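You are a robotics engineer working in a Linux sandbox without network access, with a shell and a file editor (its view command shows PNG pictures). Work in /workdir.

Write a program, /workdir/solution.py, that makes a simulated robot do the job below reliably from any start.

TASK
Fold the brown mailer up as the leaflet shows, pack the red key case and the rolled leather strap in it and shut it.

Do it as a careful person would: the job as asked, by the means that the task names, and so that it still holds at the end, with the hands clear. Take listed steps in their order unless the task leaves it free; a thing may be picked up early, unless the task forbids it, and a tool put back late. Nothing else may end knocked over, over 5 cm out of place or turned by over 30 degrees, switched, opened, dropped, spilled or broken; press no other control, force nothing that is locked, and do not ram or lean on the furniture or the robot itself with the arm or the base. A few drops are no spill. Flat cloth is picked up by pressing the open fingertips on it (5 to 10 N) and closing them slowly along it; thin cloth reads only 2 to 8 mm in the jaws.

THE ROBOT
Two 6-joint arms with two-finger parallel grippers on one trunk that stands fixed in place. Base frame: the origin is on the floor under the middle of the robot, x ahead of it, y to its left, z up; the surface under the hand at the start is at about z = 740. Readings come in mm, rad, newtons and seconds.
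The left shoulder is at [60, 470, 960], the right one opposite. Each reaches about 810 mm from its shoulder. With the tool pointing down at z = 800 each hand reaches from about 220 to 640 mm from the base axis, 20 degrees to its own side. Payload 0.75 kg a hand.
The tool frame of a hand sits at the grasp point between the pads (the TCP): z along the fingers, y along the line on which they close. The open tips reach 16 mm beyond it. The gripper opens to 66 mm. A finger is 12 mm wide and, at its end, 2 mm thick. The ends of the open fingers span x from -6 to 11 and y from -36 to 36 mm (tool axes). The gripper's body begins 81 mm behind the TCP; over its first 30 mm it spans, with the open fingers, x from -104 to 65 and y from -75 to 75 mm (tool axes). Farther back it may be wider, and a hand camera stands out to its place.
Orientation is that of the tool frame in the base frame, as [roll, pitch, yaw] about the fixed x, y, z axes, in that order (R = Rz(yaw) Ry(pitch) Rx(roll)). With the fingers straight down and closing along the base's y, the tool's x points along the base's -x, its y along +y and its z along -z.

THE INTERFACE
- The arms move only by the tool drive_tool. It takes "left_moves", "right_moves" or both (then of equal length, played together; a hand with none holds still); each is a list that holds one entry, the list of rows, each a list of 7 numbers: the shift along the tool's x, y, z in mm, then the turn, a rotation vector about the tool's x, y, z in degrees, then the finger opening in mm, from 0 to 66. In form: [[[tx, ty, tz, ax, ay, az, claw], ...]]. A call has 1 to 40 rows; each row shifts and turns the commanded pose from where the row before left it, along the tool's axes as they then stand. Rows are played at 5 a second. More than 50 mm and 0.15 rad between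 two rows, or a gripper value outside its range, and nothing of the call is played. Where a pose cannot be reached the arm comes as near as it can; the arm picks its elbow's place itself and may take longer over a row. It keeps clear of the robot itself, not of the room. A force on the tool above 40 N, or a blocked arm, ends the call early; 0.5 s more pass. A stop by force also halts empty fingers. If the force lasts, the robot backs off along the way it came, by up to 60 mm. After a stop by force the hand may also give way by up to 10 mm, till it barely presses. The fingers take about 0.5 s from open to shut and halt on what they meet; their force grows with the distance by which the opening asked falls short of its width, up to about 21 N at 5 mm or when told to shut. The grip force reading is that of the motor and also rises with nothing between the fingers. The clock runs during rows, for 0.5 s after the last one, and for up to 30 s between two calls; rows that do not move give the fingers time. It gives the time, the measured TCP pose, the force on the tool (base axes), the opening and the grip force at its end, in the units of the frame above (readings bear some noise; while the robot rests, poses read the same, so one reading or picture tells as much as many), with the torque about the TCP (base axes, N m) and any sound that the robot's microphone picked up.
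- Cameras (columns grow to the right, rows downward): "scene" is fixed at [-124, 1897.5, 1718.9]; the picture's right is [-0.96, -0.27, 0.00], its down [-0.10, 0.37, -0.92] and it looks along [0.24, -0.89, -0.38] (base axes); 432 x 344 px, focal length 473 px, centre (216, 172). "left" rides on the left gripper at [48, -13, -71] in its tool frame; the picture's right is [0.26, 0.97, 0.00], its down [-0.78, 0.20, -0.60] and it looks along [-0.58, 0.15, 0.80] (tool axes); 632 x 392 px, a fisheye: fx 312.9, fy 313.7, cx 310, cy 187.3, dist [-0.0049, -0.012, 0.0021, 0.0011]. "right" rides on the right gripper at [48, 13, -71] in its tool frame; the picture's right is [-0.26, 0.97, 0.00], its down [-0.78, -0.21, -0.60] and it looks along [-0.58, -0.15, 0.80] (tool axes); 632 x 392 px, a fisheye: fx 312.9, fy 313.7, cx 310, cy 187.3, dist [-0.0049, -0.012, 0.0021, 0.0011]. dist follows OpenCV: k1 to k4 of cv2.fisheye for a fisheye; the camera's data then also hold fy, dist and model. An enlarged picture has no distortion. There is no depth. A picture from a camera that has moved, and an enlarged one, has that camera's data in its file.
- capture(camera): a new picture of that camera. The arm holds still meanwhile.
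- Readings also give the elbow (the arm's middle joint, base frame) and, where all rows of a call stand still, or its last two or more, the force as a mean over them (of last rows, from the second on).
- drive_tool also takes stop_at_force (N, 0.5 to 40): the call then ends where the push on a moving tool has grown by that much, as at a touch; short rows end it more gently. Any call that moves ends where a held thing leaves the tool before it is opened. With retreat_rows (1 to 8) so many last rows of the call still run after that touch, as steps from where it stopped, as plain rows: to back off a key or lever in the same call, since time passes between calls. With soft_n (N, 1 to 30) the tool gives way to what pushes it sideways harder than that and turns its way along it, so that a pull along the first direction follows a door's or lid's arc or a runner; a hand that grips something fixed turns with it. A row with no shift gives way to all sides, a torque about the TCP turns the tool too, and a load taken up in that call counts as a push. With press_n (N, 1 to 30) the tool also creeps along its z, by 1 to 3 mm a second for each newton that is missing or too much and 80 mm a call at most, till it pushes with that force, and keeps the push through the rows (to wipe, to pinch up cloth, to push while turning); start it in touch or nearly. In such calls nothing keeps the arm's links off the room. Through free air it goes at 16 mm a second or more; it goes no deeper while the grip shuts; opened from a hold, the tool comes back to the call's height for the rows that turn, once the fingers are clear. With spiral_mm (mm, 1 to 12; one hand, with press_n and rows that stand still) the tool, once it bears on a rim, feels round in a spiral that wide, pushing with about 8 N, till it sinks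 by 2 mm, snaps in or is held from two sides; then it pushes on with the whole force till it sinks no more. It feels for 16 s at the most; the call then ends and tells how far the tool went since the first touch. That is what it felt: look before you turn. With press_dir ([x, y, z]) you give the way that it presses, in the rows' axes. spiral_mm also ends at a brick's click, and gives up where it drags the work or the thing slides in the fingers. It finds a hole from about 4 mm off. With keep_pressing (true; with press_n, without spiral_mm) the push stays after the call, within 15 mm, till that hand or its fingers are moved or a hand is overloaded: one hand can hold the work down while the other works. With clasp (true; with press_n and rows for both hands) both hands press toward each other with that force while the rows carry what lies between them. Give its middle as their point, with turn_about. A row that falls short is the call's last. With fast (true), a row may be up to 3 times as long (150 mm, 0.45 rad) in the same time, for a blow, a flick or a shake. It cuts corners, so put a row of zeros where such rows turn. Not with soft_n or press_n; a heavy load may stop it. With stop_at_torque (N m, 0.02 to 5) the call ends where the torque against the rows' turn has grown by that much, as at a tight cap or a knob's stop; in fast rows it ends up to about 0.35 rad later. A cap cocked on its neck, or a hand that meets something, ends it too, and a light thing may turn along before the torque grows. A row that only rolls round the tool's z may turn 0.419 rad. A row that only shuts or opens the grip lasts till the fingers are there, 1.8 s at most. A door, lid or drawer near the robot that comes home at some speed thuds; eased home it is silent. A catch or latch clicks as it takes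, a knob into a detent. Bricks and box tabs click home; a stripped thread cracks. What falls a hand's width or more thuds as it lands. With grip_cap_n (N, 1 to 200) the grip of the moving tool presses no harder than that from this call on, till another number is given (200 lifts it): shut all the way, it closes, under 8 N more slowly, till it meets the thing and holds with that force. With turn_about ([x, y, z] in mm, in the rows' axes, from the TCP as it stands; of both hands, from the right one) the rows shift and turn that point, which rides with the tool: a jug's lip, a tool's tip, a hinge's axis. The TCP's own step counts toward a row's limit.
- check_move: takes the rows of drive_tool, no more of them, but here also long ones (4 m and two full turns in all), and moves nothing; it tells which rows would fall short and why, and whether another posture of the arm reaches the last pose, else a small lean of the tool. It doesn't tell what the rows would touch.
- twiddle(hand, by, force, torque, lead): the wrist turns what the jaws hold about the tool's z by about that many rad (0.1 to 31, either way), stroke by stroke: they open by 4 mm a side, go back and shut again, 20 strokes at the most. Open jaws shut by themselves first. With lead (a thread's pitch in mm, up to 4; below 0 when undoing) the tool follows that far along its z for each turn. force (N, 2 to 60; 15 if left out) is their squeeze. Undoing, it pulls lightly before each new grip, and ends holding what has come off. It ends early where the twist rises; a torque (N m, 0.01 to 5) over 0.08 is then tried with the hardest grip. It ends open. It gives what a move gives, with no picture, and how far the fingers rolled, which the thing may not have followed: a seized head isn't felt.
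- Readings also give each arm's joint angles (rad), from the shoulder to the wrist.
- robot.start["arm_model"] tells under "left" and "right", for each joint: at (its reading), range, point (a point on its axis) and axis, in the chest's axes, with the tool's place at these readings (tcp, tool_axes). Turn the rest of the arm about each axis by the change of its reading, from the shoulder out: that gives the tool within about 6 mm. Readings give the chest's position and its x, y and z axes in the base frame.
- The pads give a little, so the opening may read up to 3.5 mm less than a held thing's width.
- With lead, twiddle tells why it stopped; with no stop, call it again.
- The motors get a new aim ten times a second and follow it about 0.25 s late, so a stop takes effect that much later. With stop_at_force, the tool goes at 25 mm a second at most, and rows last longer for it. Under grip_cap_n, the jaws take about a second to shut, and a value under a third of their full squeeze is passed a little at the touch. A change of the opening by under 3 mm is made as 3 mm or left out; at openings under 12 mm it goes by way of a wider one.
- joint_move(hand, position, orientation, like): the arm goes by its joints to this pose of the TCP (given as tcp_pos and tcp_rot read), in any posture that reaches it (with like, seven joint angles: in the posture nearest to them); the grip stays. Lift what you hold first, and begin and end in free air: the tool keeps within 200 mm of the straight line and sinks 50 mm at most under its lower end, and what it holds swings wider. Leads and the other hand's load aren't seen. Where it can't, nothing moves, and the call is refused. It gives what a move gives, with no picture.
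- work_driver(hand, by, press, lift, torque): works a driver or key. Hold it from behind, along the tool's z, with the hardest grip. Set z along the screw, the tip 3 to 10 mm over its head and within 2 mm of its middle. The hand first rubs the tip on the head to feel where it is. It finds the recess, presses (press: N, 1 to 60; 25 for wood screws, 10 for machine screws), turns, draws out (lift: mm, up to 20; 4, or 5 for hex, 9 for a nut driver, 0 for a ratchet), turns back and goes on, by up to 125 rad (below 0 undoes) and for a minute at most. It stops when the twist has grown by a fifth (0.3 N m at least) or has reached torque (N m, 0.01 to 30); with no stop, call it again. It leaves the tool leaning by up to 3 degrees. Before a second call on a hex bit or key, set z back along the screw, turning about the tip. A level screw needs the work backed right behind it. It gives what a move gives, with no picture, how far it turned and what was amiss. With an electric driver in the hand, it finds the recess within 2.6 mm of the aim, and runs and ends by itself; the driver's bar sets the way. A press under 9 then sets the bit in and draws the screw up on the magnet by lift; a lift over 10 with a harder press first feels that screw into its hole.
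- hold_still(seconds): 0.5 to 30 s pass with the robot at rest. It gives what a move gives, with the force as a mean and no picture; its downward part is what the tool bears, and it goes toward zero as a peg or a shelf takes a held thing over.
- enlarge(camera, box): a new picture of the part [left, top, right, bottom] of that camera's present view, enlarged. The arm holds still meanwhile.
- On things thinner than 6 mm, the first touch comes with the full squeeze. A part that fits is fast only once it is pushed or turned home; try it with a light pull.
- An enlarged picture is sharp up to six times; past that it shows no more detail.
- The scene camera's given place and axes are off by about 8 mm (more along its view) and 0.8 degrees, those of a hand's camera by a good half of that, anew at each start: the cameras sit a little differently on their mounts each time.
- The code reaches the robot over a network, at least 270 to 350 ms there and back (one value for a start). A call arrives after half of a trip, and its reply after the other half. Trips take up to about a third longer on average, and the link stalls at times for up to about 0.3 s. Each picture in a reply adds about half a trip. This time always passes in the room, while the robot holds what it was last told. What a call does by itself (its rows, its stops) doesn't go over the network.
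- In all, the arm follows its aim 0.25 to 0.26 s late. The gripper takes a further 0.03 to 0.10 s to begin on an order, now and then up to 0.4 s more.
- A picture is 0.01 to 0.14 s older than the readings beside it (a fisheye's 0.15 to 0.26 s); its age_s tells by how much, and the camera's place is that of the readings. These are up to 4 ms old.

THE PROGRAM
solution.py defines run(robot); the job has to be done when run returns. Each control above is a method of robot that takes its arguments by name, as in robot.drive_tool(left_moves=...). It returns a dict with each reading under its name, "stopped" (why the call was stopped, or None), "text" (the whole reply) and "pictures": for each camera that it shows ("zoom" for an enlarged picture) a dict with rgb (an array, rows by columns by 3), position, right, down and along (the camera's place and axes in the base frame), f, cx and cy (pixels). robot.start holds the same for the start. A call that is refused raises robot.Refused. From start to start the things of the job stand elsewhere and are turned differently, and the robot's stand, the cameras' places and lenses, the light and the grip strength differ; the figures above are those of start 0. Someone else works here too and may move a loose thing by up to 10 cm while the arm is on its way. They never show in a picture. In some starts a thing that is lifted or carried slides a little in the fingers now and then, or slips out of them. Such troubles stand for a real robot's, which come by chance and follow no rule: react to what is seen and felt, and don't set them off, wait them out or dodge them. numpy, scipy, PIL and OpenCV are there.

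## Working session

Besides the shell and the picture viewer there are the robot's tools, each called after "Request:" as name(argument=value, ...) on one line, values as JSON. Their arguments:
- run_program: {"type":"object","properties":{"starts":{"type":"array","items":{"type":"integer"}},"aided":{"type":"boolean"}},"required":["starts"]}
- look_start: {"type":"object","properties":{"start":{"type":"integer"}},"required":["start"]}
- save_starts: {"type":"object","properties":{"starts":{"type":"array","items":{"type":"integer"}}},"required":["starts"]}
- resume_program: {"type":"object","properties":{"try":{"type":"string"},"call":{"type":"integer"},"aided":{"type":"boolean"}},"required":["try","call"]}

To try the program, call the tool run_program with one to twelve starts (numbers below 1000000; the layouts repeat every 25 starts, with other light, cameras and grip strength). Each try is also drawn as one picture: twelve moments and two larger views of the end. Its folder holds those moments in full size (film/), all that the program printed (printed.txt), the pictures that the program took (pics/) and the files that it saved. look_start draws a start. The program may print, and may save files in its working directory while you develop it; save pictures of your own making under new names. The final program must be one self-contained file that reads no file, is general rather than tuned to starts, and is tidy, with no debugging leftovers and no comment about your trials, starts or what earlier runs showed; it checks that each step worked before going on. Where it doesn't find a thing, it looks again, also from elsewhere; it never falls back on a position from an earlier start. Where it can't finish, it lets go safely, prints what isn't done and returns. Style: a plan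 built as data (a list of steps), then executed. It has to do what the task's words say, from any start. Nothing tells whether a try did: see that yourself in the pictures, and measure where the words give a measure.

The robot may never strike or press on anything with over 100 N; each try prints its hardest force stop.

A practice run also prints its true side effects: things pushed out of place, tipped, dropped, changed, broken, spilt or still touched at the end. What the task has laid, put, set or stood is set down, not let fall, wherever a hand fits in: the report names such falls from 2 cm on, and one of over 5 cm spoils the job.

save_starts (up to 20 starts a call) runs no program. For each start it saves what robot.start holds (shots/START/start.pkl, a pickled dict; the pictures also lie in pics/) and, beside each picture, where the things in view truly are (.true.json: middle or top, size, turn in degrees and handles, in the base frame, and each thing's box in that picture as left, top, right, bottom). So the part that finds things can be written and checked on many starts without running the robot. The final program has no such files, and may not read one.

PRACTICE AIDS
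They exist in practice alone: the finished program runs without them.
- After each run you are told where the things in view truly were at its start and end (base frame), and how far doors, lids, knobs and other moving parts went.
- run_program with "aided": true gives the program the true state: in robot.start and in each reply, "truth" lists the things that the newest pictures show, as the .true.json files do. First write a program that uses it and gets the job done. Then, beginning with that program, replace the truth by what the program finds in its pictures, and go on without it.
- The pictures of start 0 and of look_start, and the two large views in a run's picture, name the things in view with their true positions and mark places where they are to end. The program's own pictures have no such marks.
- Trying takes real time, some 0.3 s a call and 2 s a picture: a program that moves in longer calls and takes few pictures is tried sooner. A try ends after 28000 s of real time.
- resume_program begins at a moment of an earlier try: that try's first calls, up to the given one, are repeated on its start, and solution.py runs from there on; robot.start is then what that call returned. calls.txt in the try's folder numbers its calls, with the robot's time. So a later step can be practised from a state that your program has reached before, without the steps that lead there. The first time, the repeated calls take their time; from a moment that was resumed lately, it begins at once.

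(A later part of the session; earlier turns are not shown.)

```bash
cd /workdir; cat job.py main.py; cat dev2.py; cat mk.sh lg.sh r1.py r2.py
```

```text
# ---------------------------------------------------------------- the plan
# The state holds the mailer's place, the angles of its creases, the clicks heard at each side's tabs, and whether
# each thing lies inside.

class Step(NamedTuple):
    name: str
    moves: Callable                # makes the moves from the state as it is
    gives: dict                    # the ranges in which entries of the state have to lie afterwards
    goal: float = 0                # how far ahead of the robot the step takes the mailer
    needs: 'Step' = None           # what has to hold before each try
    tries: int = 3
    renews: 'Step' = None          # what is done again after a try that failed
    mishap: dict = None            # how the creases lie when a try fails


LANE = -15                         # how far to the left the mailer is worked on
ANY = (-180, 180)


def square(x):
    return Step('lay the blank square', lambda s: drag_blank(s['x'] - x, s['y'] - LANE, s['yaw'], s['back'] < 15),
                {'x': (x - 12, x + 22), 'y': (LANE - 20, LANE + 20), 'yaw': (-7, 7)}, x, tries=5)


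NEAR = Step('bring the mailer near', lambda s: shift_box('left' if s['y'] > LANE else 'right', s['back']),
            {'x': (368, 398), 'y': (LANE - 12, LANE + 18), 'yaw': (-6, 6)}, 382, tries=4)


def wall_steps(wall, x):
    ears = {hand: '%s %s ear' % (hand, wall) for hand in HANDS}
    lifts = [Step('lift the ' + ear, lambda s, hand=hand: lift_ear(hand, wall), {ear: (28, 60)}, needs=square(x), tries=5)
             for hand, ear in ears.items()]
    return lifts + [Step('raise the %s wall' % wall, lambda s: raise_wall(wall),
                         {wall: (66, 100), **dict.fromkeys(ears.values(), ANY)}, 432, square(x))]


def ear_step(hand):
    ears = {wall: '%s %s ear' % (hand, wall) for wall in TOWARDS}
    return Step('fold in the %s ears' % hand, lambda s: fold_ears(hand, [w for w in ears if s[ears[w]] < 80], s),
                dict.fromkeys(ears.values(), (80, 110)), 425, square(425))


def side_steps(hand):
    creases = [hand + ' ' + panel for panel in ('outer', 'top', 'inner')]
    stands = dict(zip(creases, ((83, 97), (55, 110), (60, 130))))
    sprung = dict(zip(creases, (51, 44, 67)))
    roll = Step('roll the %s side over its ears' % hand, lambda s: roll_side(hand, s['back'], sum(s[c] for c in creases)),
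                {**stands, hand + ' clicks': ANY}, needs=NEAR, tries=4, mishap=sprung)
    return [roll, Step('press the %s side home' % hand, lambda s: press_side(hand),
                       {**stands, hand + ' clicks': (2, np.inf)}, renews=roll, mishap=sprung)]


def pack_step(thing):
    return Step('pack the ' + thing.name, lambda s: pick_up(thing) + put_in(thing), {thing.name: (1, 1)}, needs=NEAR, tries=6)


WINGS = ('left wing', 'right wing')
PLAN = [*wall_steps('back', 322), *wall_steps('front', 432),
        ear_step('right'), ear_step('left'),
        *side_steps('left'), *side_steps('right'),
        pack_step(CASE), pack_step(STRAP),
        Step('crease the flap', lambda s: crease_flap('left', s['back']), {'flap': (46, 78)}, needs=NEAR),
        Step('crease the wings', lambda s: twist_wings(s['back']), dict.fromkeys(WINGS, (38, 72)), 375),
        Step('fold in the wings', lambda s: squeeze_wings(s['back']), dict.fromkeys(WINGS, (84, 108))),
        Step('shut the lid', lambda s: shut_lid('right', s['back']), {'lid': (84, 98), 'flap': (75, 105)},
             mishap={'lid': 45, 'flap': 65})]


# ---------------------------------------------------------------- doing it

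MIRROR = np.diag([1.0, -1, 1, 1])
WATCH_POSTS = [Move(both([(look_pose('right', np.array([-15.0, -15, 25]), distance, aim(azimuth, tilt)), 66)]),
                    kind='travel', on='expected') for distance, azimuth, tilt in ((385, 70, 28), (450, 80, 15))]


def placed(base, hand, path):
    M = MIRROR if hand == 'left' else np.eye(4)
    return [(base @ M @ T @ M, opening) for T, opening in path]


class Job:
    """Carries out steps, and keeps track of the state."""

    def __init__(self, rig):
        self.rig = rig
        self.frames = {'table': frame((0, 0, TABLE))}
        self.state = dict.fromkeys([*CREASES, 'left clicks', 'right clicks', CASE.name, STRAP.name], 0)

    def begin(self):
        box = self.frames['mailer'] = survey(self.rig)
        self.state.update(x=box[0, 3], y=box[1, 3], yaw=heading(box))

    def meets(self, step):
        return all(low <= self.state[name] <= high for name, (low, high) in step.gives.items())

    def do(self, step):
        for attempt in range(step.tries):
            if step.needs and not self.meets(step.needs):
                self.do(step.needs)
            if step.renews and attempt:
                self.do(step.renews)
            self.frames['goal'] = frame((step.goal, LANE, TABLE))
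            self.rig.clicks = 0
            try:
                self.perform(step.moves(self.state))
            except Trouble as trouble:
                print('%s: %s' % (step.name, trouble))
                self.let_go()
            self.look(step)
            if self.meets(step):
                return
        raise Trouble('cannot ' + step.name)

    def perform(self, moves):
        for k, move in enumerate(moves):
            if isinstance(move, Look):
                self.seek(*move)
                continue
            if move.kind == 'travel':
                self.rig.travel({h: self.ahead(h, moves[k:]) for h in move.paths})
            else:
                self.rig.follow({h: placed(self.frames[move.on], h, path) for h, path in move.paths.items()}, move.pace)
            if move.kind == 'exact':
                self.rig.true_up(*move.paths)
            if move.kind == 'firm':
                self.rig.push_on(*move.paths)
            self.done(k, move)
            for hand in move.paths if move.holds else ():
                opening = self.rig.reply[hand + '_width']
                if not move.holds[0] <= opening <= move.holds[1]:
                    raise Trouble('the %s jaws read %.1f mm' % (hand, opening))

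    def ahead(self, hand, moves):
        """A hand's stops up to its next travel."""
        own = [move for move in moves if isinstance(move, Move) and hand in move.paths]
        own = own[:1] + list(itertools.takewhile(lambda move: move.kind != 'travel', own[1:]))
        return [at for move in own for at in placed(self.frames[move.on], hand, move.paths[hand])]

    def look(self, step):
        """Sees from the watch posts what a step has come to."""
        before = self.state
        worked = [name for name in step.gives if name in CREASES]
        hoped = {**before, **{name: np.mean(step.gives[name]) for name in worked}}
        if step.goal:
            hoped.update(x=step.goal, y=LANE, yaw=0)
        guesses = [hoped, before] + ([{**before, **step.mishap}] if step.mishap else [])
        shifted = [{**guess, 'x': guess['x'] + x, 'y': guess['y'] + y, 'yaw': yaw} for guess in guesses
                   for x, y, yaw in itertools.product((-50, 50), (-50, 50), (-20, 20))]
        self.frames['expected'] = frame((hoped['x'], hoped['y'], TABLE))
        for post in WATCH_POSTS:
            self.perform([post])
            views = [self.rig.picture(h) for h in HANDS]
            state = fit_mailer(views, guesses, worked) or fit_mailer(views, shifted, worked)
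            self.seen(views, state)
            if state:
                break
        else:
            raise Trouble('cannot find the mailer')
        self.state, self.frames['mailer'] = state, pose_of(state)
        for name in step.gives:
            if name.endswith('clicks'):
                state[name] += self.rig.clicks
        for thing in THINGS:
            if thing.name in step.gives:
                state[thing.name] = int(any(self.inside(find_thing(view, thing, state)) for view in views))

    def inside(self, place):
        if not place:
            return False
        u, v, _ = (inv(self.frames['mailer']) @ pose_of(place))[:3, 3]
        return abs(u) < 50 and abs(v) < 80

    def seek(self, thing, posts):
        """Finds a thing on the table and chooses the way round in which to take it, or makes sure of it."""
        for post in posts or [None]:
            self.perform([post] if post else [])
            view = self.rig.picture(thing.hand)
            place = find_thing(view, thing, self.state)
            self.seen([view], place, thing)
            if place and not self.inside(place):
                break
        else:
            raise Trouble('cannot see the %s on the table' % thing.name)
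        symmetry = 45 if thing.length == thing.width else 180
        if posts:
            ways = [pose_of({**place, 'yaw': place['yaw'] + more}) for more in range(0, 360, symmetry)]
            self.frames[thing.name] = max(ways, key=lambda pose: self.ease(thing, pose))
            return
        was = self.frames[thing.name]
        turned = wrap(place['yaw'] - heading(was), 180) if symmetry == 180 else 0
        now = pose_of({**place, 'yaw': heading(was) + turned})
        if np.linalg.norm((now - was)[:3, 3]) > 15 or abs(turned) > 15:
            raise Trouble('the %s is not where it was' % thing.name)
        self.frames[thing.name] = now

    def ease(self, thing, pose):
        """How well a way of taking a thing suits the arm's joints and keeps the hand off the mailer and the stand."""
        arm = self.rig.arms[thing.hand]
        margin = Arm.margin(arm.posture_for([T for T, _ in placed(pose, thing.hand, [jaws_on(thing, 0, 0, 0)])]))
        cramped = pose[0, 3] < 300 and pose[0, 0] > 0.55
        return min(margin, 15) / 5 + cos(heading(pose) + 45 * SIDE[thing.hand]) - 5 * cramped

    def let_go(self):
        """Puts back a thing that is held; opens the jaws a little and draws the hands back along their fingers."""
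        rig = self.rig
        for _ in range(3):
            try:
                for thing in THINGS:
                    if rig.arms[thing.hand].width == 0 and thing.name in self.frames and rig.reply[thing.hand + '_width'] > 25:
                        here = rig.where(thing.hand)
                        rig.follow({thing.hand: [(frame((0, 0, max(0, TABLE + 100 - here[2, 3]))) @ here, 0)]}, 15)
                        self.perform(put_back(thing))
                here = {h: (rig.where(h), min(66, rig.reply[h + '_width'] + 32)) for h in HANDS}
                low = {h: [at] * 3 + [backed(at, 90)] for h, at in here.items() if at[0][2, 3] < TABLE + 200}
                if low:
                    rig.follow(low, 15)
                return
            except Trouble as trouble:
                print('letting go: %s' % trouble)


def run(robot):
    job = Job(Rig(robot))
    remaining = list(PLAN)
    try:
        job.begin()
        while remaining:
            job.do(remaining[0])
            remaining.pop(0)
        print('The mailer is folded, packed and shut.')
    except Trouble as trouble:
        job.let_go()
        print('Stopped: %s. Not done: %s.' % (trouble, '; '.join(step.name for step in remaining)))
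import pickle, time, os, json
np.set_printoptions(precision=1, suppress=True, linewidth=220)
def log(s): open('log.txt', 'a').write(s + '\n')
def PANEL(n):
    n = n.replace('brown mailer ', '').replace('wall top', 'top').replace(' wall', '').replace('lid wing', 'wing').replace('tuck ', '')
    return n
SHORT = lambda n: n.replace('right ', 'R').replace('left ', 'L').replace(' ear', 'E')
class Spy:
    def __init__(s, robot, n=0):
        s._r, s.n, s.start, s.Refused, s.truth = robot, n, robot.start, robot.Refused, robot.start.get('truth')
        s.pics = []
    def __getattr__(s, k):
        f = getattr(s._r, k)
        def g(**a):
            r = f(**a); s.n += 1; s.truth = r.get('truth', s.truth)
            odd = [l for l in r['text'].split('\n') if not l.startswith(('t:', 'left_', 'right_', 'chest', 'left joints', 'right joints', 'taken')) and 'times; it has' not in l and 'stops so far' not in l and l.strip()]
            if odd: log('  TEXT %d %s' % (s.n, odd))
            return r
        return g
def tdict(rig): return {t['name']: t for t in rig.robot.truth or []}
def true_angles(rig):
    T = tdict(rig); out = {PANEL(k): t['now'] for k, t in T.items() if 'now' in t}
    B = truebox(rig)
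    for wall, part in (('back', 'back ear'), ('front', 'front ear'), ('lid', 'lid wing')):
        for k, t in T.items():
            if k.endswith(part) and B is not None and wall not in out and (wall != 'lid' or 'back' in out):
                ax = B[:3, :3].T @ np.array(t['axis']) * (1 if 'left' in k else -1)
                out[wall] = np.degrees(np.arctan2(ax[2] * (-1 if wall == 'front' else 1), ax[0])) % 360
                out[wall] = wrap(out[wall] - (out['back'] if wall == 'lid' else 0))
    return out
def truebox(rig):
    m = tdict(rig).get('brown mailer')
    return frame([*m['centre'][:2], 740], rz(wrap(m['yaw'] + 90))) if m else None
NAMES = {'key case': 'red key case', 'leather strap': 'rolled leather strap'}
def pack(view):
    d = {k: v for k, v in view.lens.items() if k != 'rgb'}
    d['png'] = cv2.imencode('.png', view.lens['rgb'])[1].tobytes(); d['arm'] = dict(view.arm.__dict__)
    return d
def unpack(d):
    arm = Arm.__new__(Arm); arm.__dict__.update(d['arm'])
    p = dict(d); p['rgb'] = cv2.imdecode(np.frombuffer(d['png'], np.uint8), 1)
    return View(p, arm)
class Logged(Job):
    """logs the truth at every move, saves states and pictures"""
    name = ''; G = np.eye(4)
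    def __init__(s, rig): Job.__init__(s, rig); s.last = {}; s.index = 0
    def changed(s, k, x, tol=1.2):
        c = np.abs(x - s.last.get(k, 0)).max() > tol
        if c: s.last[k] = x
        return c
    def tell(s, tag, hands=()):
        rig = s.rig; T = tdict(rig); m = T.get('brown mailer'); box = s.frames.get('mailer', np.eye(4))
        o = '[%d %.0fs] %s ' % (rig.robot.n, rig.reply['t'], tag)
        if m and s.changed('box', np.r_[m['centre'], m['yaw'], m['tilt']], 0.5): o += 'box(%d %d %d)y%dt%d ' % (m['centre'][0], m['centre'][1], m['centre'][2] - 741, m['yaw'] + 90, m['tilt'])
        o += ' '.join('%s=%d' % (SHORT(k), round(a)) for k, a in sorted(true_angles(rig).items()) if s.changed(k, a))
        o += ''.join(' %s(%d %d %d)y%dt%d' % (k[-5:].strip(), *(np.array(T[k]['centre']) - (0, 0, 740)), T[k]['yaw'], T[k]['tilt']) for k in NAMES.values() if k in T and s.changed(k, np.r_[T[k]['centre'], T[k]['yaw'], T[k]['tilt']]))
        A = true_angles(rig)
        for h in hands:
            if A.get(h + ' inner', 0) > 90 and rig.reply[h + '_width'] < 40 and s.index < 12 and ('left' if s.index < 10 else 'right') == h: o += ' {%.1f %.1f %.1f}' % (A.get(h + ' outer', 0), A.get(h + ' top', 0), A[h + ' inner'] + A.get(h + ' top', 0))
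        I = lambda v: ' '.join('%d' % round(x) for x in v)
        for h in hands:
            W = rig.where(h); g = rig.arms[h].goal; B = inv(box)
            if getattr(s, 'fine', 0): o += ' r(%s)' % I(B[:3, :3] @ turn_of(W[:3, :3] @ g[:3, :3].T))
            o += ' |%s e(%s) F(%s) w%s' % (h[0], I(B[:3, :3] @ (W - g)[:3, 3]), I(B[:3, :3] @ rig.reply[h + '_ft_force']), rig.reply[h + '_width'])
        log(o)
    def done(s, k, move):
        s.tell('%s %d%s' % (s.name, k, move.kind[0]), list(move.paths))
    def keep(s, tag, views):
        pickle.dump(dict(tag=tag, index=s.index, views=[pack(v) for v in views], truth=s.rig.robot.truth, G=s.G, frames=dict(s.frames), measures=dict(s.state)),
                    open('ds_%03d.pkl' % s.rig.robot.n, 'wb'))
    def save(s):
        rig = s.rig
        d = dict(arms={h: dict(a.__dict__) for h, a in rig.arms.items()}, n=rig.robot.n, clicks=rig.clicks, reply={k: v for k, v in rig.reply.items() if k != 'pictures'},
                 job={k: v for k, v in s.__dict__.items() if k != 'rig'}, truth=rig.robot.truth)
        pickle.dump(d, open('st_%d.pkl' % rig.robot.n, 'wb'))
    def do(s, step):
        old = s.name; s.name = ('q%d' if 'square' in step.name or 'near' in step.name else 's%d') % s.index; s.save(); log('== %d %s (call %d)' % (s.index, step.name, s.rig.robot.n))
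        Job.do(s, step); s.name = old
    def let_go(s):
        log('  LET GO'); print('  let go at', s.name, s.rig.robot.n); Job.let_go(s); s.tell('let go')
def load(cls, robot, path):
    d = pickle.load(open('/workdir/runs/' + path, 'rb'))
    rig = Rig.__new__(Rig); rig.robot = Spy(robot, d['n']); rig.reply = d['reply']; rig.arms = {}; rig.clicks = 0; rig.robot.truth = d['truth']
    for h in HANDS:
        rig.arms[h] = Arm.__new__(Arm); rig.arms[h].__dict__.update(d['arms'][h])
    rig.accepted = {h: a.told for h, a in rig.arms.items()}
    job = cls(rig); job.__dict__.update(d['job'])
    if 'measures' in d['job']: job.state = {**Job(rig).state, **job.measures, 'key case': 0, 'leather strap': 0}; job.frames['table'] = frame((0, 0, TABLE))
    return job
class Aided(Logged):
    def seen(s, views, state, thing=None):
        s.keep(thing.name if thing else 'look', views)
        if thing:
            t = tdict(s.rig).get(NAMES[thing.name])
            log('  SEEK %s %s true %s' % (thing.name, state and {k: round(v) for k, v in state.items()}, t and (carry(s.G, t['centre']), t['yaw']))); return
        s.tell('look'); B = truebox(s.rig); A = true_angles(s.rig)
        o = '  SEE cover %.3f ' % fit_mailer.cover
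        if state:
            o += '(%.0f %.0f %.1f) ' % tuple(state[k] for k in PLACE)
            if B is not None: B = s.G @ B; o += 'e(%.1f %.1f %.1f) ' % (state['x'] - B[0, 3], state['y'] - B[1, 3], state['yaw'] - heading(B))
            o += ' '.join('%s %d/%s' % (SHORT(k), round(state[k]), round(A[k]) if k in A else '?') for k in CREASES if (abs(state[k] - A[k]) > 6 if k in A else False) or abs(state[k] - s.state[k]) > 3)
        log(o)
    def look(s, step):
        Job.look(s, step); s.save()
        bad = {k: round(s.state[k]) for k, (a, b) in step.gives.items() if not a <= s.state[k] <= b}
        if bad: print('  after', s.name, bad); log('  BAD %s' % bad)
    def begin(s):
        Job.begin(s); box = s.frames['mailer']
        s.keep('survey', [v for v, _ in survey.info[1]])
        B = truebox(s.rig)
        if B is not None: s.G = frame(box[:3, 3] - B[:3, 3]); log('gauge %s yaw %.1f' % (s.G[:3, 3], heading(box) - heading(B)))
        log('survey %s %.1f misfit %.2f n %d' % (box[:3, 3], heading(box), survey.info[0], len(survey.info[1]))); s.tell('survey')
def go(job, first=0, last=99):
    try:
        for job.index in range(first, min(last + 1, len(PLAN))): job.do(PLAN[job.index])
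        print('all done', round(job.rig.reply['t']))
    except Trouble as e:
        job.let_go(); print('GAVE UP at', job.index, e); log('GAVE UP %s' % e)
    job.save()
#!/bin/bash
cd /workdir; cat core.py model.py vis.py see.py moves.py job.py dev2.py "$@" > solution.py; python3 -c "import solution"
#!/bin/bash
# lg.sh run pattern n
grep -E "$2" /workdir/runs/$1/log.txt | cut -c1-175 | sed -E 's/^\[([0-9]+) [0-9]+s\]/\1/' | head -${3:-60}
def run(robot):
    job = Aided(Rig(Spy(robot))); job.begin(); go(job)
def run(robot):
    job = load(Aided, robot, STATE); job.fine = 1; go(job, FIRST, LAST)
```

```bash
cd /workdir; cat vis.py see.py
```

```text
# ---------------------------------------------------------------- pictures

def camera_mount(hand):
    s = SIDE[hand]
    right, along = np.array([0.2564 * s, 0.9666, 0]), np.array([-0.5767, 0.153 * s, 0.8025])
    R = Rot.from_matrix(np.column_stack([right, np.cross(along, right), along])).as_matrix()
    return frame((48, -12.7 * s, -71.3 - TIP), R)


def on_table(points):
    """Which points lie over the part of the table that the hands reach."""
    return (abs(points[..., 0] - 400) < 230) & (abs(points[..., 1]) < 580)


class View:
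    """A picture of a hand camera, with its colours set right by the grey of the table."""

    def __init__(self, picture, arm):
        self.lens = picture
        self.arm = arm
        self.mount = camera_mount(arm.hand)
        axes = np.column_stack([picture[k] for k in ('right', 'down', 'along')])
        read = frame(picture['position'], Rot.from_matrix(axes).as_matrix()) @ inv(self.mount)
        self.joints = arm.solve(read, arm.joints)
        rgb = cv2.GaussianBlur(picture['rgb'].astype(np.float32), (0, 0), 0.7) + 1
        self.rays = self.directions(np.stack(np.meshgrid(*map(np.arange, rgb.shape[1::-1])), -1))
        bright = rgb.mean(-1) > 0.6 * np.percentile(rgb.mean(-1), 85)
        table = rgb[bright & on_table(self.ground(TABLE))]
        warmth = table[:, 0] / table[:, 2]
        self.rgb = rgb * (160 / np.median(table[warmth <= np.percentile(warmth, 40)], 0))
        red, green, blue = np.moveaxis(self.rgb, -1, 0)
        self.light = self.rgb.mean(-1)
        dark = ((self.light < 62) & (red - blue < 9)).astype(np.uint8)
        self.hidden = cv2.dilate(cv2.morphologyEx(dark, cv2.MORPH_OPEN, np.ones((7, 7))), np.ones((5, 5))) > 0
        self.warm = np.where(self.hidden, np.nan, red - blue)
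        self.card = np.clip((self.warm - np.interp(self.light, (40, 100, 165, 255), (9, 18, 22, 80))) / 8, -1, 1)

    def pose(self, errors=None):
        """The camera's true pose, given the arm's errors."""
        e = np.r_[self.arm.offsets, self.arm.shift, self.arm.mount] if errors is None else errors
        return frame(e[6:9]) @ self.arm.place(self.joints + e[:6]) @ self.mount @ frame(e[9:12], turn(e[12:]))

    def pixels(self, X):
        """Projects points given in the camera's frame."""
        c = self.lens
        r = np.hypot(X[..., 0], X[..., 1]) + 1e-9
        a = np.arctan2(r, X[..., 2])
        s = a * np.polyval([*c['dist'][::-1], 1], a * a) / r
        return np.stack([c['cx'] + c['f'] * X[..., 0] * s, c['cy'] + c['fy'] * X[..., 1] * s], -1)

    def directions(self, pixels):
        """The rays of pixels, in the camera's frame."""
        c = self.lens
        xy = (pixels - (c['cx'], c['cy'])) / (c['f'], c['fy'])
        r = np.linalg.norm(xy, axis=-1, keepdims=True) + 1e-9
        a = np.linspace(0, 1.6, 200)
        a = np.interp(r, a * np.polyval([*c['dist'][::-1], 1], a * a), a)
        return np.float32(np.concatenate([xy * np.sin(a) / r, np.cos(a)], -1))

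    def ground(self, height):
        """Where each pixel's ray meets a level plane."""
        eye = self.pose()
        rays = self.rays @ eye[:3, :3].T
        return eye[:3, 3] + rays * ((height - eye[2, 3]) / np.minimum(rays[..., 2:], -0.01))


def sample(image, pixels):
    flat = pixels.reshape(-1, pixels.shape[-2], 2).astype(np.float32)
    out = cv2.remap(image, flat[..., 0], flat[..., 1], cv2.INTER_LINEAR, borderValue=[np.nan] * 3)
    return out.reshape(pixels.shape[:-1] + image.shape[2:])


def look_pose(hand, target, distance, R):
    """The hand's pose, with axes R, that shows the target just above the fingertips in its picture."""
    mount = camera_mount(hand)
    ray = mount[:3, :3] @ [0, -0.2, 0.98]
    return frame(target - R @ (mount[:3, 3] + distance * ray), R)


# ---------------------------------------------------------------- the flat blank

RIM = [[(-106, 0), (-107.5, 5.5), (-111.5, 9.5), (-117, 11), (-117, 86), (-115.5, 86), (-113, 110), (-99.5, 135),
        (-61, 135)],
       [(-55.3, 137), (-55.3, 152.5), (-51, 152.5), (-48.5, 219.8), (-39, 219.8)], [(-18, 219.8), (18, 219.8)],
       [(39, 219.8), (48.5, 219.8), (51, 152.5), (55.3, 152.5), (55.3, 137)],
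       [(61, 135), (99.5, 135), (113, 110), (115, 92)],
       [(123, 92), (126, 98), (137, 112), (150, 123), (165, 131.5), (197, 131.5), (215.5, 78), (222.5, 78),
        (222.5, 72.5), (259, 72.5), (266.7, 71), (273.1, 66.6), (277.5, 60.2), (279, 52.5), (279, 0)]]


def rim_points():
    points, normals = [], []
    for line in RIM:
        for a, b in zip(np.array(line[:-1], float), np.array(line[1:], float)):
            length = np.linalg.norm(b - a)
            n, t = max(1, int(length / 5)), (b - a) / length
            for p in a + np.outer((np.arange(n) + 0.5) / n, b - a):
                for s in (1, -1):
                    points.append([p[0], s * p[1], 3])
                    normals.append([-t[1], s * t[0], 0])
    return np.array(points), np.array(normals)


RIM_POINTS, RIM_NORMALS = rim_points()


def rim_score(view, T, margin):
    """How well the blank at pose(s) T in the camera's frame has card just inside its rim and none outside."""
    def at(points):
        return sample(view.card, view.pixels(np.einsum('...ij,pj->...pi', T[..., :3, :3], points) + T[..., None, :3, 3]))
    inside = at(RIM_POINTS - margin * RIM_NORMALS)
    return np.nansum(inside - at(RIM_POINTS + margin * RIM_NORMALS), -1) + 0.3 * np.nansum(inside, -1)


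def search_blank(view):
    """The blank's rough pose in the base frame."""
    eye = inv(view.pose())
    best = frame((350, -50, TABLE))
    for reach, stride, swing, notch, margin in ((190, 15, 72, 8, 14), (20, 5, 8, 2, 7)):
        shifts = np.arange(-reach, reach + 1, stride)
        found = []
        for yaw in heading(best) + np.arange(-swing, swing + 1, notch):
            poses = np.array([frame(best[:3, 3] + (x, y, 0), rz(yaw)) for x in shifts for y in shifts])
            scores = rim_score(view, eye @ poses, margin)
            found.append((scores.max(), poses[scores.argmax()]))
        best = max(found, key=lambda f: f[0])[1]
    return best


def fit_blank(view, guess, swing):
    """The flat blank's pose in the camera's frame, from its rim; None if the picture doesn't show it."""
    T = inv(view.pose()) @ guess
    angles = np.arange(-swing, swing + 0.1)
    poses = np.array([frame(R=turn((a, b, c))) @ T for a in angles for b in angles for c in (-swing / 2, 0, swing / 2)])
    T = poses[rim_score(view, poses, 4).argmax()]
    along = np.cross(RIM_NORMALS, [0, 0, 1])
    for radius in (14, 10, 6, 4, 3, 3):
        here = view.pixels(carry(T, RIM_POINTS))
        normal = (view.pixels(carry(T, RIM_POINTS + along)) - here) @ [[0, 1], [-1, 0]]
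        outward = view.pixels(carry(T, RIM_POINTS + RIM_NORMALS)) - here
        normal *= (np.sign((normal * outward).sum(1)) / np.linalg.norm(normal, axis=1))[:, None]
        spots = np.arange(-radius - 1, radius + 1.1, 0.5)
        profile = sample(view.warm, here[:, None] + spots[None, :, None] * normal[:, None])
        drop, spots = profile[:, :-4] - profile[:, 4:], spots[2:-2]
        seen = ~np.isnan(drop).any(1)
        drop = np.nan_to_num(drop)
        weight = np.clip(drop - 0.6 * drop.max(1)[:, None], 0, None) * (abs(spots - spots[drop.argmax(1)][:, None]) < 2.1)
        edge = here + ((weight @ spots) / (weight.sum(1) + 1e-9))[:, None] * normal
        good = seen & (drop.max(1) > 8)
        if good.sum() < 40:
            return None

        def misses(x):
            moved = frame(x[:3], turn(x[3:] / 5)) @ T
            return ((view.pixels(carry(moved, RIM_POINTS[good])) - edge[good]) * normal[good]).sum(1)
        fit = least_squares(misses, np.zeros(6), loss='cauchy', f_scale=max(0.6, radius / 6))
        T = frame(fit.x[:3], turn(fit.x[3:] / 5)) @ T
    return T if (abs(fit.fun) < 1).sum() > max(40, 0.7 * seen.sum()) else None


def calibrate(arms, sightings, box):
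    """Fits the arms' errors and the blank's pose to sightings (view, blank in the camera's frame)."""
    spread = np.array([0.7, 0.7, 0.7, 3, 3, 3, 8, 4, 4, 4, 4, 4, 0.4, 0.4, 0.4])

    def unpack(x):
        return (frame(box[:3, 3] + (x[0], x[1], 0), rz(heading(box) + x[2])),
                {h: x[3 + 15 * k:18 + 15 * k] for k, h in enumerate(HANDS)})

    def misses(x):
        pose, errors = unpack(x)
        out = [errors[h] / spread for h in HANDS]
        for view, seen in sightings:
            model = inv(view.pose(errors[view.arm.hand])) @ pose
            middle = carry(inv(seen), (0, 0, 0.8 * np.linalg.norm(seen[:3, 3])))
            out += [(carry(model, middle) - carry(seen, middle)) / 0.5, turn_of(model[:3, :3] @ seen[:3, :3].T) / 0.15]
        return np.concatenate(out)
    x = np.concatenate([np.zeros(3)] + [np.r_[arms[h].offsets, arms[h].shift, arms[h].mount] for h in HANDS])
    fit = least_squares(misses, x, loss='soft_l1', f_scale=3)
    pose, errors = unpack(fit.x)
    for h in HANDS:
        arms[h].offsets, arms[h].shift, arms[h].mount = np.split(errors[h], [6, 9])
        arms[h].goal = arms[h].true(arms[h].place(arms[h].joints))
    return pose, np.sqrt(np.mean(fit.fun[30:] ** 2))


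# Views of the blank: azimuth from the arm's own, tilt, spin, distance, and the point looked at (u, v to the hand's side)
SURVEY = [(0, 0, 0, 300, (50, 30)), (0, 5, 75, 260, (50, 60)), (0, 30, 80, 240, (60, 60)), (35, 30, 60, 230, (60, 60)),
          (30, 25, -10, 230, (20, 50)), (0, 28, -70, 230, (40, 60)), (-35, 30, -70, 240, (40, 60)),
          (0, -5, -50, 230, (40, 110))]


def park_pose(hand):
    return frame((300, 300 * SIDE[hand], 950), aim(-40 * SIDE[hand], 0))


def survey(rig):
    """Finds the flat blank, and learns the arms' errors from pictures of it; begins anew if they don't agree."""
    rig.follow({h: [(park_pose(h), 66)] for h in HANDS}, pace=40)
    box = frame((350, -100, TABLE))
    for _ in range(3):
        sightings, misfit = [], np.inf
        for hand in HANDS[::-1]:
            arm, s = rig.arms[hand], SIDE[hand]
            for azimuth, tilt, spin, distance, (u, v) in SURVEY:
                target = carry(box, (u, s * v, 0))
                own = np.degrees(np.arctan2(*(target - arm.shoulder)[1::-1]))
                pose = look_pose(hand, target, distance, aim(own - s * azimuth, tilt, s * spin))
                while arm.stretch(pose) > 585:
                    pose[:2, 3] -= 5 * rz(own)[:2, 0]
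                rig.follow({hand: [(pose, 66)]}, pace=40, rest=2)
                rig.learn([hand])
                view = rig.picture(hand)
                seen = fit_blank(view, box, 7) if sightings else None
                if seen is None:
                    seen = fit_blank(view, search_blank(view), 4)
                if seen is not None:
                    sightings.append((view, seen))
                    box, misfit = calibrate(rig.arms, sightings, box)
            rig.follow({hand: [(park_pose(hand), 66)]}, pace=40)
        survey.info = misfit, sightings
        if misfit < 1.3 and len(sightings) > 1.5 * len(SURVEY):
            return box
    raise Trouble('cannot find the flat blank')

# ---------------------------------------------------------------- fitting shapes to pictures

class Solid:
    """An upright convex prism, as the planes that bound it."""

    def __init__(self, outline, height):
        corners = cv2.convexHull(np.float32(outline))[:, 0].astype(float)
        sides = (np.roll(corners, -1, 0) - corners) @ [[0, -1], [1, 0]]
        self.normals = np.vstack([np.c_[sides, np.zeros(len(sides))], [[0, 0, 1], [0, 0, -1]]])
        self.offsets = np.r_[(sides * corners).sum(1), height, 0]
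        middle, radius = cv2.minEnclosingCircle(np.float32(corners))
        self.middle, self.radius = np.array([*middle, height / 2]), np.hypot(radius, height / 2)

    def hits(self, T, rays):
        """Which rays from the origin meet the solid at pose T, and how far out."""
        middle = carry(T, self.middle)
        near = np.flatnonzero(np.float32(middle) @ rays > np.sqrt(max(0, middle @ middle - self.radius ** 2)))
        normals = self.normals @ T[:3, :3].T
        along = np.float32(normals) @ rays.take(near, 1) + np.float32(1e-9)
        depth = np.float32(self.offsets + normals @ T[:3, 3])[:, None] / along
        enter = (depth * (along < 0)).max(0)
        hit = enter < np.where(along > 0, depth, np.inf).min(0)
        return near[hit], enter[hit]


class Sight:
    """Every so many pixels of a view, with how well each has the colour that is sought (-1 to 1)."""

    def __init__(self, view, colour, stride):
        colour = colour[::stride, ::stride]
        seen = ~np.isnan(colour)
        self.eye, self.stride = inv(view.pose()), stride
        self.rays = view.rays[::stride, ::stride][seen].T.copy()
        self.colour = colour[seen].astype(float)
        number = np.where(colour > 0, np.cumsum(seen).reshape(seen.shape) - 1, -1)
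        pairs = np.hstack([[number[1:].ravel(), number[:-1].ravel()], [number[:, 1:].ravel(), number[:, :-1].ravel()]])
        self.pairs = pairs[:, pairs.min(0) >= 0]
        shade = np.log(view.light[::stride, ::stride][seen])[self.pairs]
        self.edges = np.minimum(abs(shade[0] - shade[1]), 0.25) / 0.25 - 0.3
        self.hits = functools.lru_cache(64)(self.cast)

    def cast(self, solid, pose):
        return solid.hits(self.eye @ np.frombuffer(pose).reshape(4, 4), self.rays)

    def owners(self, parts):
        """For each pixel the number of the (solid, pose) that it shows, or 0."""
        nearest, owner = np.full(len(self.colour), np.inf, np.float32), np.zeros(len(self.colour), int)
        for k, (solid, T) in enumerate(parts, 1):
            pixels, depth = self.hits(solid, T.tobytes())
            nearer = depth < nearest[pixels]
            nearest[pixels[nearer]], owner[pixels[nearer]] = depth[nearer], k
        return owner

    def score(self, parts):
        """High where the parts cover the colour and nothing else, and the shade changes from one to the next."""
        owner = self.owners(parts)
        a, b = owner[self.pairs]
        return self.stride ** 2 * (self.colour @ (owner > 0) + 1.5 * self.edges @ ((a != b) & (a * b > 0)))

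    def cover(self, parts):
        """The share of the parts' pixels that have the colour."""
        colour = self.colour[self.owners(parts) > 0]
        return (colour > 0).sum() / (len(colour) + 5)


def climb(score, state, names, steps):
    """Changes the named entries of a state by ever smaller steps, as long as the score gains."""
    best = score(state)
    for step in steps:
        for _ in range(12):
            start = state
            for name, sign in itertools.product(names, (1, -1)):
                trial = {**state, name: state[name] + sign * step * UNITS.get(name, 2)}
                if (value := score(trial)) > best:
                    state, best = trial, value
            if state is start:
                break
            trial = {name: 2 * state[name] - start[name] for name in state}
            if (value := score(trial)) > best:
                state, best = trial, value
    return state


UNITS = {'x': 1, 'y': 1, 'yaw': 0.5, 'back': 0.5, 'lid': 0.7, 'front': 1, 'left outer': 1, 'right outer': 1}
PLACE = ('x', 'y', 'yaw')
SOLIDS = {name: Solid(panel[3], CARD) for name, panel in PANELS.items()}


def pose_of(state, z=TABLE):
    return frame((state['x'], state['y'], z), rz(state['yaw']))


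def mailer_parts(state):
    pose = pose_of(state)
    return [(SOLIDS[name], pose @ T) for name, T in folded(state).items()]


def fit_mailer(views, guesses, worked):
    """The mailer's place and crease angles, from guesses at them and the names of the creases that were worked on;
    None if what fits best is not card all over."""
    def scorer(stride, guess):
        def score(state):
            parts = mailer_parts(state)
            return sum(sight.score(parts) for sight in sights[stride]) - sum(abs(state[c] - guess[c]) for c in CREASES)
        return score
    sights = {stride: [Sight(view, view.card, stride) for view in views] for stride in (2, 5)}
    found = []
    for guess in guesses:
        score = scorer(5, guess)
        state = climb(score, guess, PLACE, (16, 6))
        state = climb(score, state, (*PLACE, *worked), (6, 2))
        for name in worked:
            state = max([state] + [{**state, name: angle} for angle in range(0, 121, 8)], key=score)
        found.append((score(state), state, guess))
    _, state, guess = max(found, key=lambda f: f[0])
    standing = [wall for wall in TOWARDS if state[wall] > 20 and wall not in worked]
    state = climb(scorer(2, guess), state, (*PLACE, *worked, *standing), (2, 1, 0.4))
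    cover = min(sight.cover(mailer_parts(state)) for sight in sights[2])
    fit_mailer.cover = cover
    return state if cover > 0.9 else None


def find_thing(view, thing, mailer):
    """Where a thing lies on the table or on the mailer's floor, as x, y and yaw; None if the view doesn't show it."""
    panel = np.uint8(Sight(view, view.light, 1).owners(mailer_parts(mailer))).reshape(view.light.shape)
    panel = cv2.dilate(panel, np.ones((5, 5)))
    red, green, _ = np.moveaxis(cv2.GaussianBlur(view.rgb, (0, 0), 1.2), -1, 0)
    redness, (low, high) = (red - green) / (red + 3), thing.redness
    colour = np.minimum(redness - low - 0.11 * (panel == 1), high - redness) / 0.05
    colour = np.where(view.hidden | (panel > 1), np.nan, np.clip(np.minimum(colour, (150 - view.light) / 20), -1, 1))
    ground = view.ground(TABLE + thing.height)
    area = abs(np.cross(*np.gradient(ground, axis=(0, 1)))[..., 2]) * on_table(ground)
    blobs = cv2.connectedComponents(cv2.morphologyEx(np.uint8(colour > 0), cv2.MORPH_OPEN, np.ones((5, 5))))[1]
    sizes = np.bincount(blobs.ravel(), (area * (blobs > 0)).ravel())
    if sizes.max() < 0.25 * thing.length * thing.width:
        return None
    x, y, _ = np.average(ground, (0, 1), (area * (blobs == sizes.argmax()))[..., None] * np.ones(3))
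    sight = Sight(view, colour, 1)
    solid = Solid([(np.sign(cos(a)) * (thing.length / 2 - thing.corner) + thing.corner * cos(a),
                    np.sign(sin(a)) * (thing.width / 2 - thing.corner) + thing.corner * sin(a))
                   for a in range(9, 360, 18)], thing.coloured)

    def parts(state):
        return [(solid, pose_of(state, TABLE + thing.height - thing.coloured))]

    def score(state):
        return sight.score(parts(state))
    state = max(({'x': x, 'y': y, 'yaw': yaw} for yaw in range(0, 180, 10)), key=score)
    state = climb(score, state, PLACE, (4, 2, 1, 0.4))
    find_thing.cover = (sight.cover(parts(state)), sizes.max() / thing.length / thing.width)
    return state if sight.cover(parts(state)) > 0.5 else None
```

```bash
cd /workdir; for s in 33 34 35 36 37 39; do echo "#### $s"; awk '/^== 16/{f=1} f' runs/064_start$s/log.txt | cut -c1-170 | sed -E 's/^\[([0-9]+) [0-9]+s\]/\1/' | grep -v "s16 [0-5]" | head -22; done
```

```text
#### 33
== 16 fold in the wings (call 406)
418 look 
  SEE cover 0.973 (383 -12 -3.9) e(1.6 1.9 -0.9) Lwing 95/90 Ltop 83/92 Linner 96/87 Rwing 92/93
== 17 shut the lid (call 418)
419 s17 0t back=90 |r e(1 -2 -1) F(-9 -13 -4) w47.9 |l e(1 2 -1) F(-14 3 2) w0.0
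423 s17 1e  |r e(-1 0 -3) F(12 17 3) w47.9 |l e(0 1 0) F(12 -6 -6) w0.0
424 s17 2p box(376 -14 0)y-2t0 lid=1 case(383 -49 11)y178t0 strap(384 17 14)y-48t0 |l e(1 1 2) F(-13 6 4) w0.0
425 s17 3p flap=83 lid=24 |r e(4 -1 5) F(6 11 2) w47.9
426 s17 4p box(381 -11 0)y-3t0 flap=102 lid=40 case(387 -47 11)y177t0 strap(388 21 14)y-49t0 |r e(-3 2 6) F(2 7 3) w47.9
427 s17 5p box(382 -11 0)y-3t0 flap=106 lid=49 |r e(-5 3 3) F(-1 0 6) w48.1
428 s17 6p flap=102 lid=58 strap(390 22 14)y-49t0 |r e(-5 4 8) F(-4 -3 12) w48.6
  TEXT 429 ['stopped in row 4 (right hand): the held thing left the tool; the commanded pose is now the measured one']
430 s17 7p box(383 -13 0)y-2t0 flap=106 lid=63 case(389 -48 11)y178t0 |r e(1 3 12) F(-4 -8 2) w45.6
431 s17 8p flap=101 lid=76 |r e(2 4 14) F(-1 0 6) w61.5
432 s17 9p  |r e(1 3 11) F(1 2 -6) w61.5
433 s17 10p flap=98 lid=80 |r e(-1 5 11) F(-1 -2 3) w0.0
434 s17 11p flap=94 lid=85 |r e(-2 5 12) F(-1 0 5) w0.0
435 s17 12p box(382 -12 0)y-2t0  |r e(0 2 10) F(5 9 -2) w0.0 |l e(4 4 4) F(1 -1 -5) w0.0
436 s17 0t  |l e(-2 1 4) F(6 -5 1) w66.0 |r e(-1 0 7) F(4 4 0) w66.0
438 look 
  SEE cover 0.981 (386 -11 -1.9) e(0.4 1.7 0.1) lid 85/85 flap 120/? Ltop 83/92 Linner 96/87
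  BAD {'flap': 120}
#### 34
== 16 fold in the wings (call 401)
411 look 
  SEE cover 0.969 (384 -7 -2.2) e(1.1 2.0 -0.2) Lwing 95/93 Rwing 93/92 Rtop 83/93 Rinner 94/86
== 17 shut the lid (call 411)
412 s17 0t  |r e(1 1 0) F(-5 -6 -1) w48.0 |l e(2 1 -2) F(-13 4 3) w0.0
414 s17 1e  |r e(0 0 1) F(10 12 0) w48.0 |l e(1 -1 0) F(9 -5 -7) w0.0
415 s17 2p box(382 -8 0)y-1t0  case(390 -42 11)y178t0 strap(388 25 14)y-21t0 |l e(2 2 0) F(-10 7 5) w0.0
416 s17 3p flap=91 lid=13 |r e(3 0 8) F(8 12 2) w48.1
417 s17 4p box(382 -8 1)y-1t0 lid=28 |r e(-10 12 23) F(0 7 10) w48.4
418 s17 5p box(396 -6 0)y1t0 flap=73 lid=49 case(406 -40 11)y180t0 strap(402 28 14)y-20t0 |r e(-22 17 10) F(-5 4 9) w47.8
419 s17 6p box(399 -10 0)y4t0 flap=85 lid=64 case(410 -44 11)y-177t0 strap(402 25 14)y-17t0 |r e(-6 4 4) F(-2 2 6) w48.2
420 s17 7p box(398 -11 0)y4t0 flap=71 lid=72 |r e(-5 6 5) F(-6 -7 3) w45.5
421 s17 8p box(394 -14 0)y5t0 flap=61 lid=83 case(406 -48 11)y-175t0 strap(397 22 14)y-16t0 |r e(0 2 5) F(0 0 5) w62.4
422 s17 9p box(392 -14 0)y6t0 lid=68 strap(395 22 14)y-16t0 |r e(2 2 3) F(1 1 -5) w62.6
423 s17 10p box(394 -12 0)y5t0 Linner=96 lid=83 strap(395 25 14)y-16t0 |r e(-1 2 4) F(1 1 4) w0.0
424 s17 11p flap=47 lid=86 |r e(-1 3 9) F(1 -1 9) w0.0
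425 s17 12p box(394 -14 0)y7t0 front=91 lid=50 case(406 -49 11)y-173t0 strap(393 22 14)y-15t0 |r e(1 1 2) F(6 8 -1) w0.0 |l e(4 5 0) F(2 -2 -6) w0.0
426 s17 0t  |l e(2 0 2) F(5 -4 2) w65.8 |r e(0 1 3) F(4 5 1) w66.0
428 look 
  SEE cover 0.963 (394 -13 6.8) e(0.1 2.4 -0.2) lid 52/51 flap 44/48 Rtop 83/93 Rinner 94/87
  BAD {'lid': 52, 'flap': 44}
  LET GO
#### 35
== 16 fold in the wings (call 483)
495 look 
  SEE cover 0.972 (380 -13 0.1) e(-0.8 0.8 0.1) Lwing 96/94 Rwing 93/94 Rtop 86/93 Rinner 75/86
== 17 shut the lid (call 495)
496 s17 0t  |r e(4 -1 0) F(-11 -13 -4) w48.0 |l e(-1 1 -2) F(-12 4 2) w0.0
498 s17 1e box(379 -17 0)y0t0  |r e(0 -1 0) F(13 16 1) w48.0 |l e(1 0 -1) F(8 -4 -5) w0.0
499 s17 2p box(376 -18 0)y1t0  case(383 -53 11)y-179t0 strap(382 15 14)y-49t0 |l e(1 1 -1) F(-9 7 4) w0.0
500 s17 3p back=91 flap=82 lid=24 |r e(4 -3 6) F(8 9 2) w47.8
501 s17 4p box(379 -16 0)y1t0 flap=104 lid=39 case(385 -52 11)y-179t0 strap(384 17 14)y-49t0 |r e(-4 1 6) F(3 7 2) w48.0
502 s17 5p box(381 -16 0)y1t0 flap=109 lid=44 case(387 -52 11)y-180t0 strap(387 17 14)y-50t0 |r e(-6 2 1) F(0 2 5) w48.0
503 s17 6p box(382 -16 0)y1t0 flap=106 lid=61 |r e(-5 2 2) F(-2 1 6) w49.2
504 s17 7p box(382 -18 0)y1t0 flap=104 lid=67 |r e(-2 5 7) F(-4 -4 4) w47.5
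505 s17 8p box(380 -20 0)y2t0 flap=95 lid=84 case(387 -56 11)y-179t0 strap(385 14 14)y-49t0 |r e(0 1 4) F(1 1 6) w62.5
506 s17 9p box(380 -21 0)y2t0  |r e(1 1 3) F(3 6 -4) w62.5
507 s17 10p  |r e(-1 -1 2) F(0 0 4) w0.0
508 s17 11p flap=89 lid=91 |r e(-1 0 2) F(0 0 4) w0.0
509 s17 12p  |r e(1 -1 0) F(7 8 -2) w0.0 |l e(2 3 -1) F(13 -5 -6) w0.0
510 s17 0t  |l e(1 2 0) F(6 -6 0) w65.5 |r e(-2 -2 0) F(4 4 1) w65.8
512 look 
  SEE cover 0.983 (380 -17 1.9) e(-0.8 1.4 -0.1) lid 91/91 flap 90/? Rtop 86/93 Rinner 75/86
#### 36
== 16 fold in the wings (call 420)
431 look 
  SEE cover 0.978 (383 -15 -0.7) e(1.1 0.3 -0.7) Lwing 96/93 Ltop 77/86 Linner 104/93 RfrontE 96/90 Rwing 94/94 Rtop 84/93 Rinner 79/86
== 17 shut the lid (call 431)
432 s17 0t  |r e(1 0 0) F(-10 -12 -4) w47.8 |l e(1 2 -2) F(-11 4 3) w0.0
436 s17 1e  |r e(0 0 -2) F(15 17 2) w47.8 |l e(1 1 0) F(1 0 -4) w0.0
437 s17 2p box(376 -15 0)y1t0  case(380 -50 11)y-179t0 strap(379 21 14)y-19t0 |l e(0 1 -1) F(-10 7 4) w0.0
438 s17 3p back=91 flap=81 lid=26 |r e(2 -3 4) F(9 10 2) w47.8
439 s17 4p box(377 -15 0)y1t0 flap=110 lid=33 |r e(-4 1 4) F(5 10 0) w48.1
440 s17 5p box(378 -15 0)y1t0 flap=116 lid=40 |r e(-4 1 2) F(0 1 6) w48.4
441 s17 6p box(382 -16 0)y2t0 flap=106 lid=64 case(385 -51 11)y-179t0 strap(383 21 14)y-18t0 |r e(-6 -1 -1) F(-2 -1 5) w47.3
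  TEXT 442 ['stopped in row 2 (right hand): the held thing left the tool; the commanded pose is now the measured one']
443 s17 7p box(383 -16 0)y2t0 lid=62 case(387 -51 11)y-178t0 |r e(0 3 13) F(-4 -6 4) w44.4
444 s17 8p box(381 -17 0)y2t0 flap=100 lid=78 case(385 -52 11)y-178t0 |r e(1 1 11) F(0 0 7) w61.5
445 s17 9p box(381 -18 0)y2t0  strap(382 19 14)y-17t0 |r e(1 1 9) F(1 2 -6) w61.5
446 s17 10p box(381 -17 0)y2t0 flap=98 lid=80 |r e(0 2 9) F(1 1 4) w0.0
447 s17 11p flap=94 lid=86 |r e(-1 2 11) F(0 2 5) w0.0
448 s17 12p  |r e(0 -1 7) F(7 9 -2) w0.0 |l e(2 5 2) F(4 -2 -5) w0.0
449 s17 0t  |l e(0 1 4) F(6 -5 1) w65.8 |r e(-1 -4 4) F(5 6 1) w66.1
451 look 
  SEE cover 0.972 (385 -18 2.3) e(0.7 -0.7 0.3) lid 86/86 flap 120/? Ltop 77/86 Linner 104/93 RfrontE 96/90 Rtop 84/93 Rinner 79/86
  BAD {'flap': 120}
#### 37
== 16 fold in the wings (call 422)
432 look 
  SEE cover 0.962 (382 -9 -1.5) e(2.8 0.9 -1.5) LbackE 96/90 Lwing 95/93 Rwing 96/93
== 17 shut the lid (call 432)
433 s17 0t  |r e(1 0 1) F(-12 -15 -5) w47.7 |l e(2 0 -1) F(-12 4 3) w0.0
436 s17 1e  |r e(-1 0 0) F(16 17 3) w47.7 |l e(0 -1 -1) F(8 -4 -3) w0.0
437 s17 2p box(377 -3 0)y1t0  case(385 -39 11)y0t0 strap(386 30 14)y-27t0 |l e(0 4 -3) F(-10 6 4) w0.0
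438 s17 3p back=91 flap=80 lid=26 |r e(2 -3 5) F(9 11 2) w47.7
439 s17 4p box(381 1 0)y0t0 flap=99 lid=46 case(387 -35 11)y-1t0 strap(390 35 14)y-28t0 |r e(-6 3 4) F(4 10 1) w47.9
440 s17 5p box(382 2 0)y0t0 flap=101 lid=54 |r e(-9 4 2) F(-1 2 6) w48.0
441 s17 6p box(383 2 0)y0t0 lid=58 case(389 -35 11)y-1t0 |r e(-6 4 9) F(-5 -4 10) w48.7
  TEXT 442 ['stopped in row 4 (right hand): the held thing left the tool; the commanded pose is now the measured one']
443 s17 7p box(385 -3 0)y2t0 flap=91 lid=64 case(392 -41 11)y1t0 strap(392 32 14)y-26t0 |r e(-4 6 13) F(-7 -8 3) w46.3
444 s17 8p box(384 -6 0)y3t0 flap=61 lid=77 case(391 -43 11)y1t0 |r e(-1 3 13) F(0 2 6) w62.9
445 s17 9p box(382 -7 0)y3t0 lid=63 case(389 -44 11)y2t0 strap(389 30 14)y-26t0 |r e(0 2 12) F(1 2 -4) w63.0
446 s17 10p box(387 -4 0)y3t0 lid=79 case(392 -42 11)y1t0 strap(392 33 14)y-27t0 |r e(-3 4 13) F(1 2 5) w0.0
447 s17 11p flap=55 lid=85 |r e(-3 4 13) F(0 1 5) w0.0
448 s17 12p box(386 -5 0)y5t0 flap=53 lid=48 case(392 -43 11)y3t0 strap(390 33 14)y-25t0 |r e(0 1 9) F(7 10 -2) w0.0 |l e(4 5 3) F(6 -1 -5) w0.0
449 s17 0t  |l e(0 2 5) F(7 -5 1) w65.8 |r e(-2 -2 3) F(5 6 0) w65.9
451 look 
  SEE cover 0.951 (388 -12 4.0) e(2.8 -0.1 -1.0) lid 49/48 flap 50/53 LbackE 96/90
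  BAD {'lid': 49, 'flap': 50}
#### 39
== 16 fold in the wings (call 390)
399 look 
  SEE cover 0.965 (383 -13 -1.5) e(1.3 -0.0 -0.5) Lwing 95/93 Rwing 93/93 Rtop 80/93 Rinner 94/86
== 17 shut the lid (call 399)
400 s17 0t  |r e(0 0 0) F(-13 -14 -5) w48.0 |l e(4 2 -2) F(-10 3 2) w0.0
403 s17 1e  |r e(0 1 0) F(1 0 3) w48.0 |l e(1 0 0) F(7 -4 -7) w0.0
404 s17 2p box(378 -14 0)y-1t0  strap(383 17 14)y-36t0 |l e(3 1 1) F(-10 6 5) w0.0
405 s17 3p box(378 -14 0)y0t0 back=91 flap=92 lid=14 |r e(4 0 5) F(9 12 3) w48.3
406 s17 4p flap=112 lid=29 |r e(1 1 7) F(5 10 2) w48.3
407 s17 5p flap=118 lid=37 |r e(0 2 3) F(0 2 7) w48.6
408 s17 6p box(380 -15 0)y1t0 flap=114 lid=58 case(385 -51 11)y0t0 strap(385 17 14)y-34t0 |r e(-1 2 3) F(-1 -1 5) w46.8
  TEXT 409 ['stopped in row 2 (right hand): the held thing left the tool; the commanded pose is now the measured one']
410 s17 7p box(384 -14 0)y2t0 flap=106 case(388 -50 11)y0t0 strap(388 19 14)y-34t0 |r e(3 8 17) F(-3 -5 4) w44.7
411 s17 8p box(384 -15 0)y2t0 flap=67 lid=74 |r e(3 6 14) F(1 0 6) w61.5
412 s17 9p box(381 -16 0)y2t0 lid=60 case(385 -53 11)y1t0 strap(384 17 14)y-33t0 |r e(2 4 12) F(0 0 -5) w61.8
413 s17 10p box(387 -12 0)y2t0 Linner=93 Ltop=86 lid=78 case(390 -50 11)y0t0 strap(389 20 14)y-34t0 |r e(-1 7 13) F(0 1 6) w0.0
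414 s17 11p flap=62 lid=84 |r e(-1 7 13) F(0 0 6) w0.0
415 s17 12p box(382 -18 0)y5t0 lid=47 case(387 -55 11)y4t0 strap(382 15 14)y-30t0 |r e(0 2 10) F(6 9 0) w0.0 |l e(4 3 3) F(3 -1 -6) w0.0
416 s17 0t  |l e(1 2 4) F(6 -5 0) w66.0 |r e(2 1 8) F(5 4 1) w66.0
418 look 
  SEE cover 0.957 (384 -17 4.8) e(-0.3 -0.0 -0.2) lid 49/48 flap 56/61 Rtop 80/93 Rinner 94/86
  BAD {'lid': 49, 'flap': 56}
```

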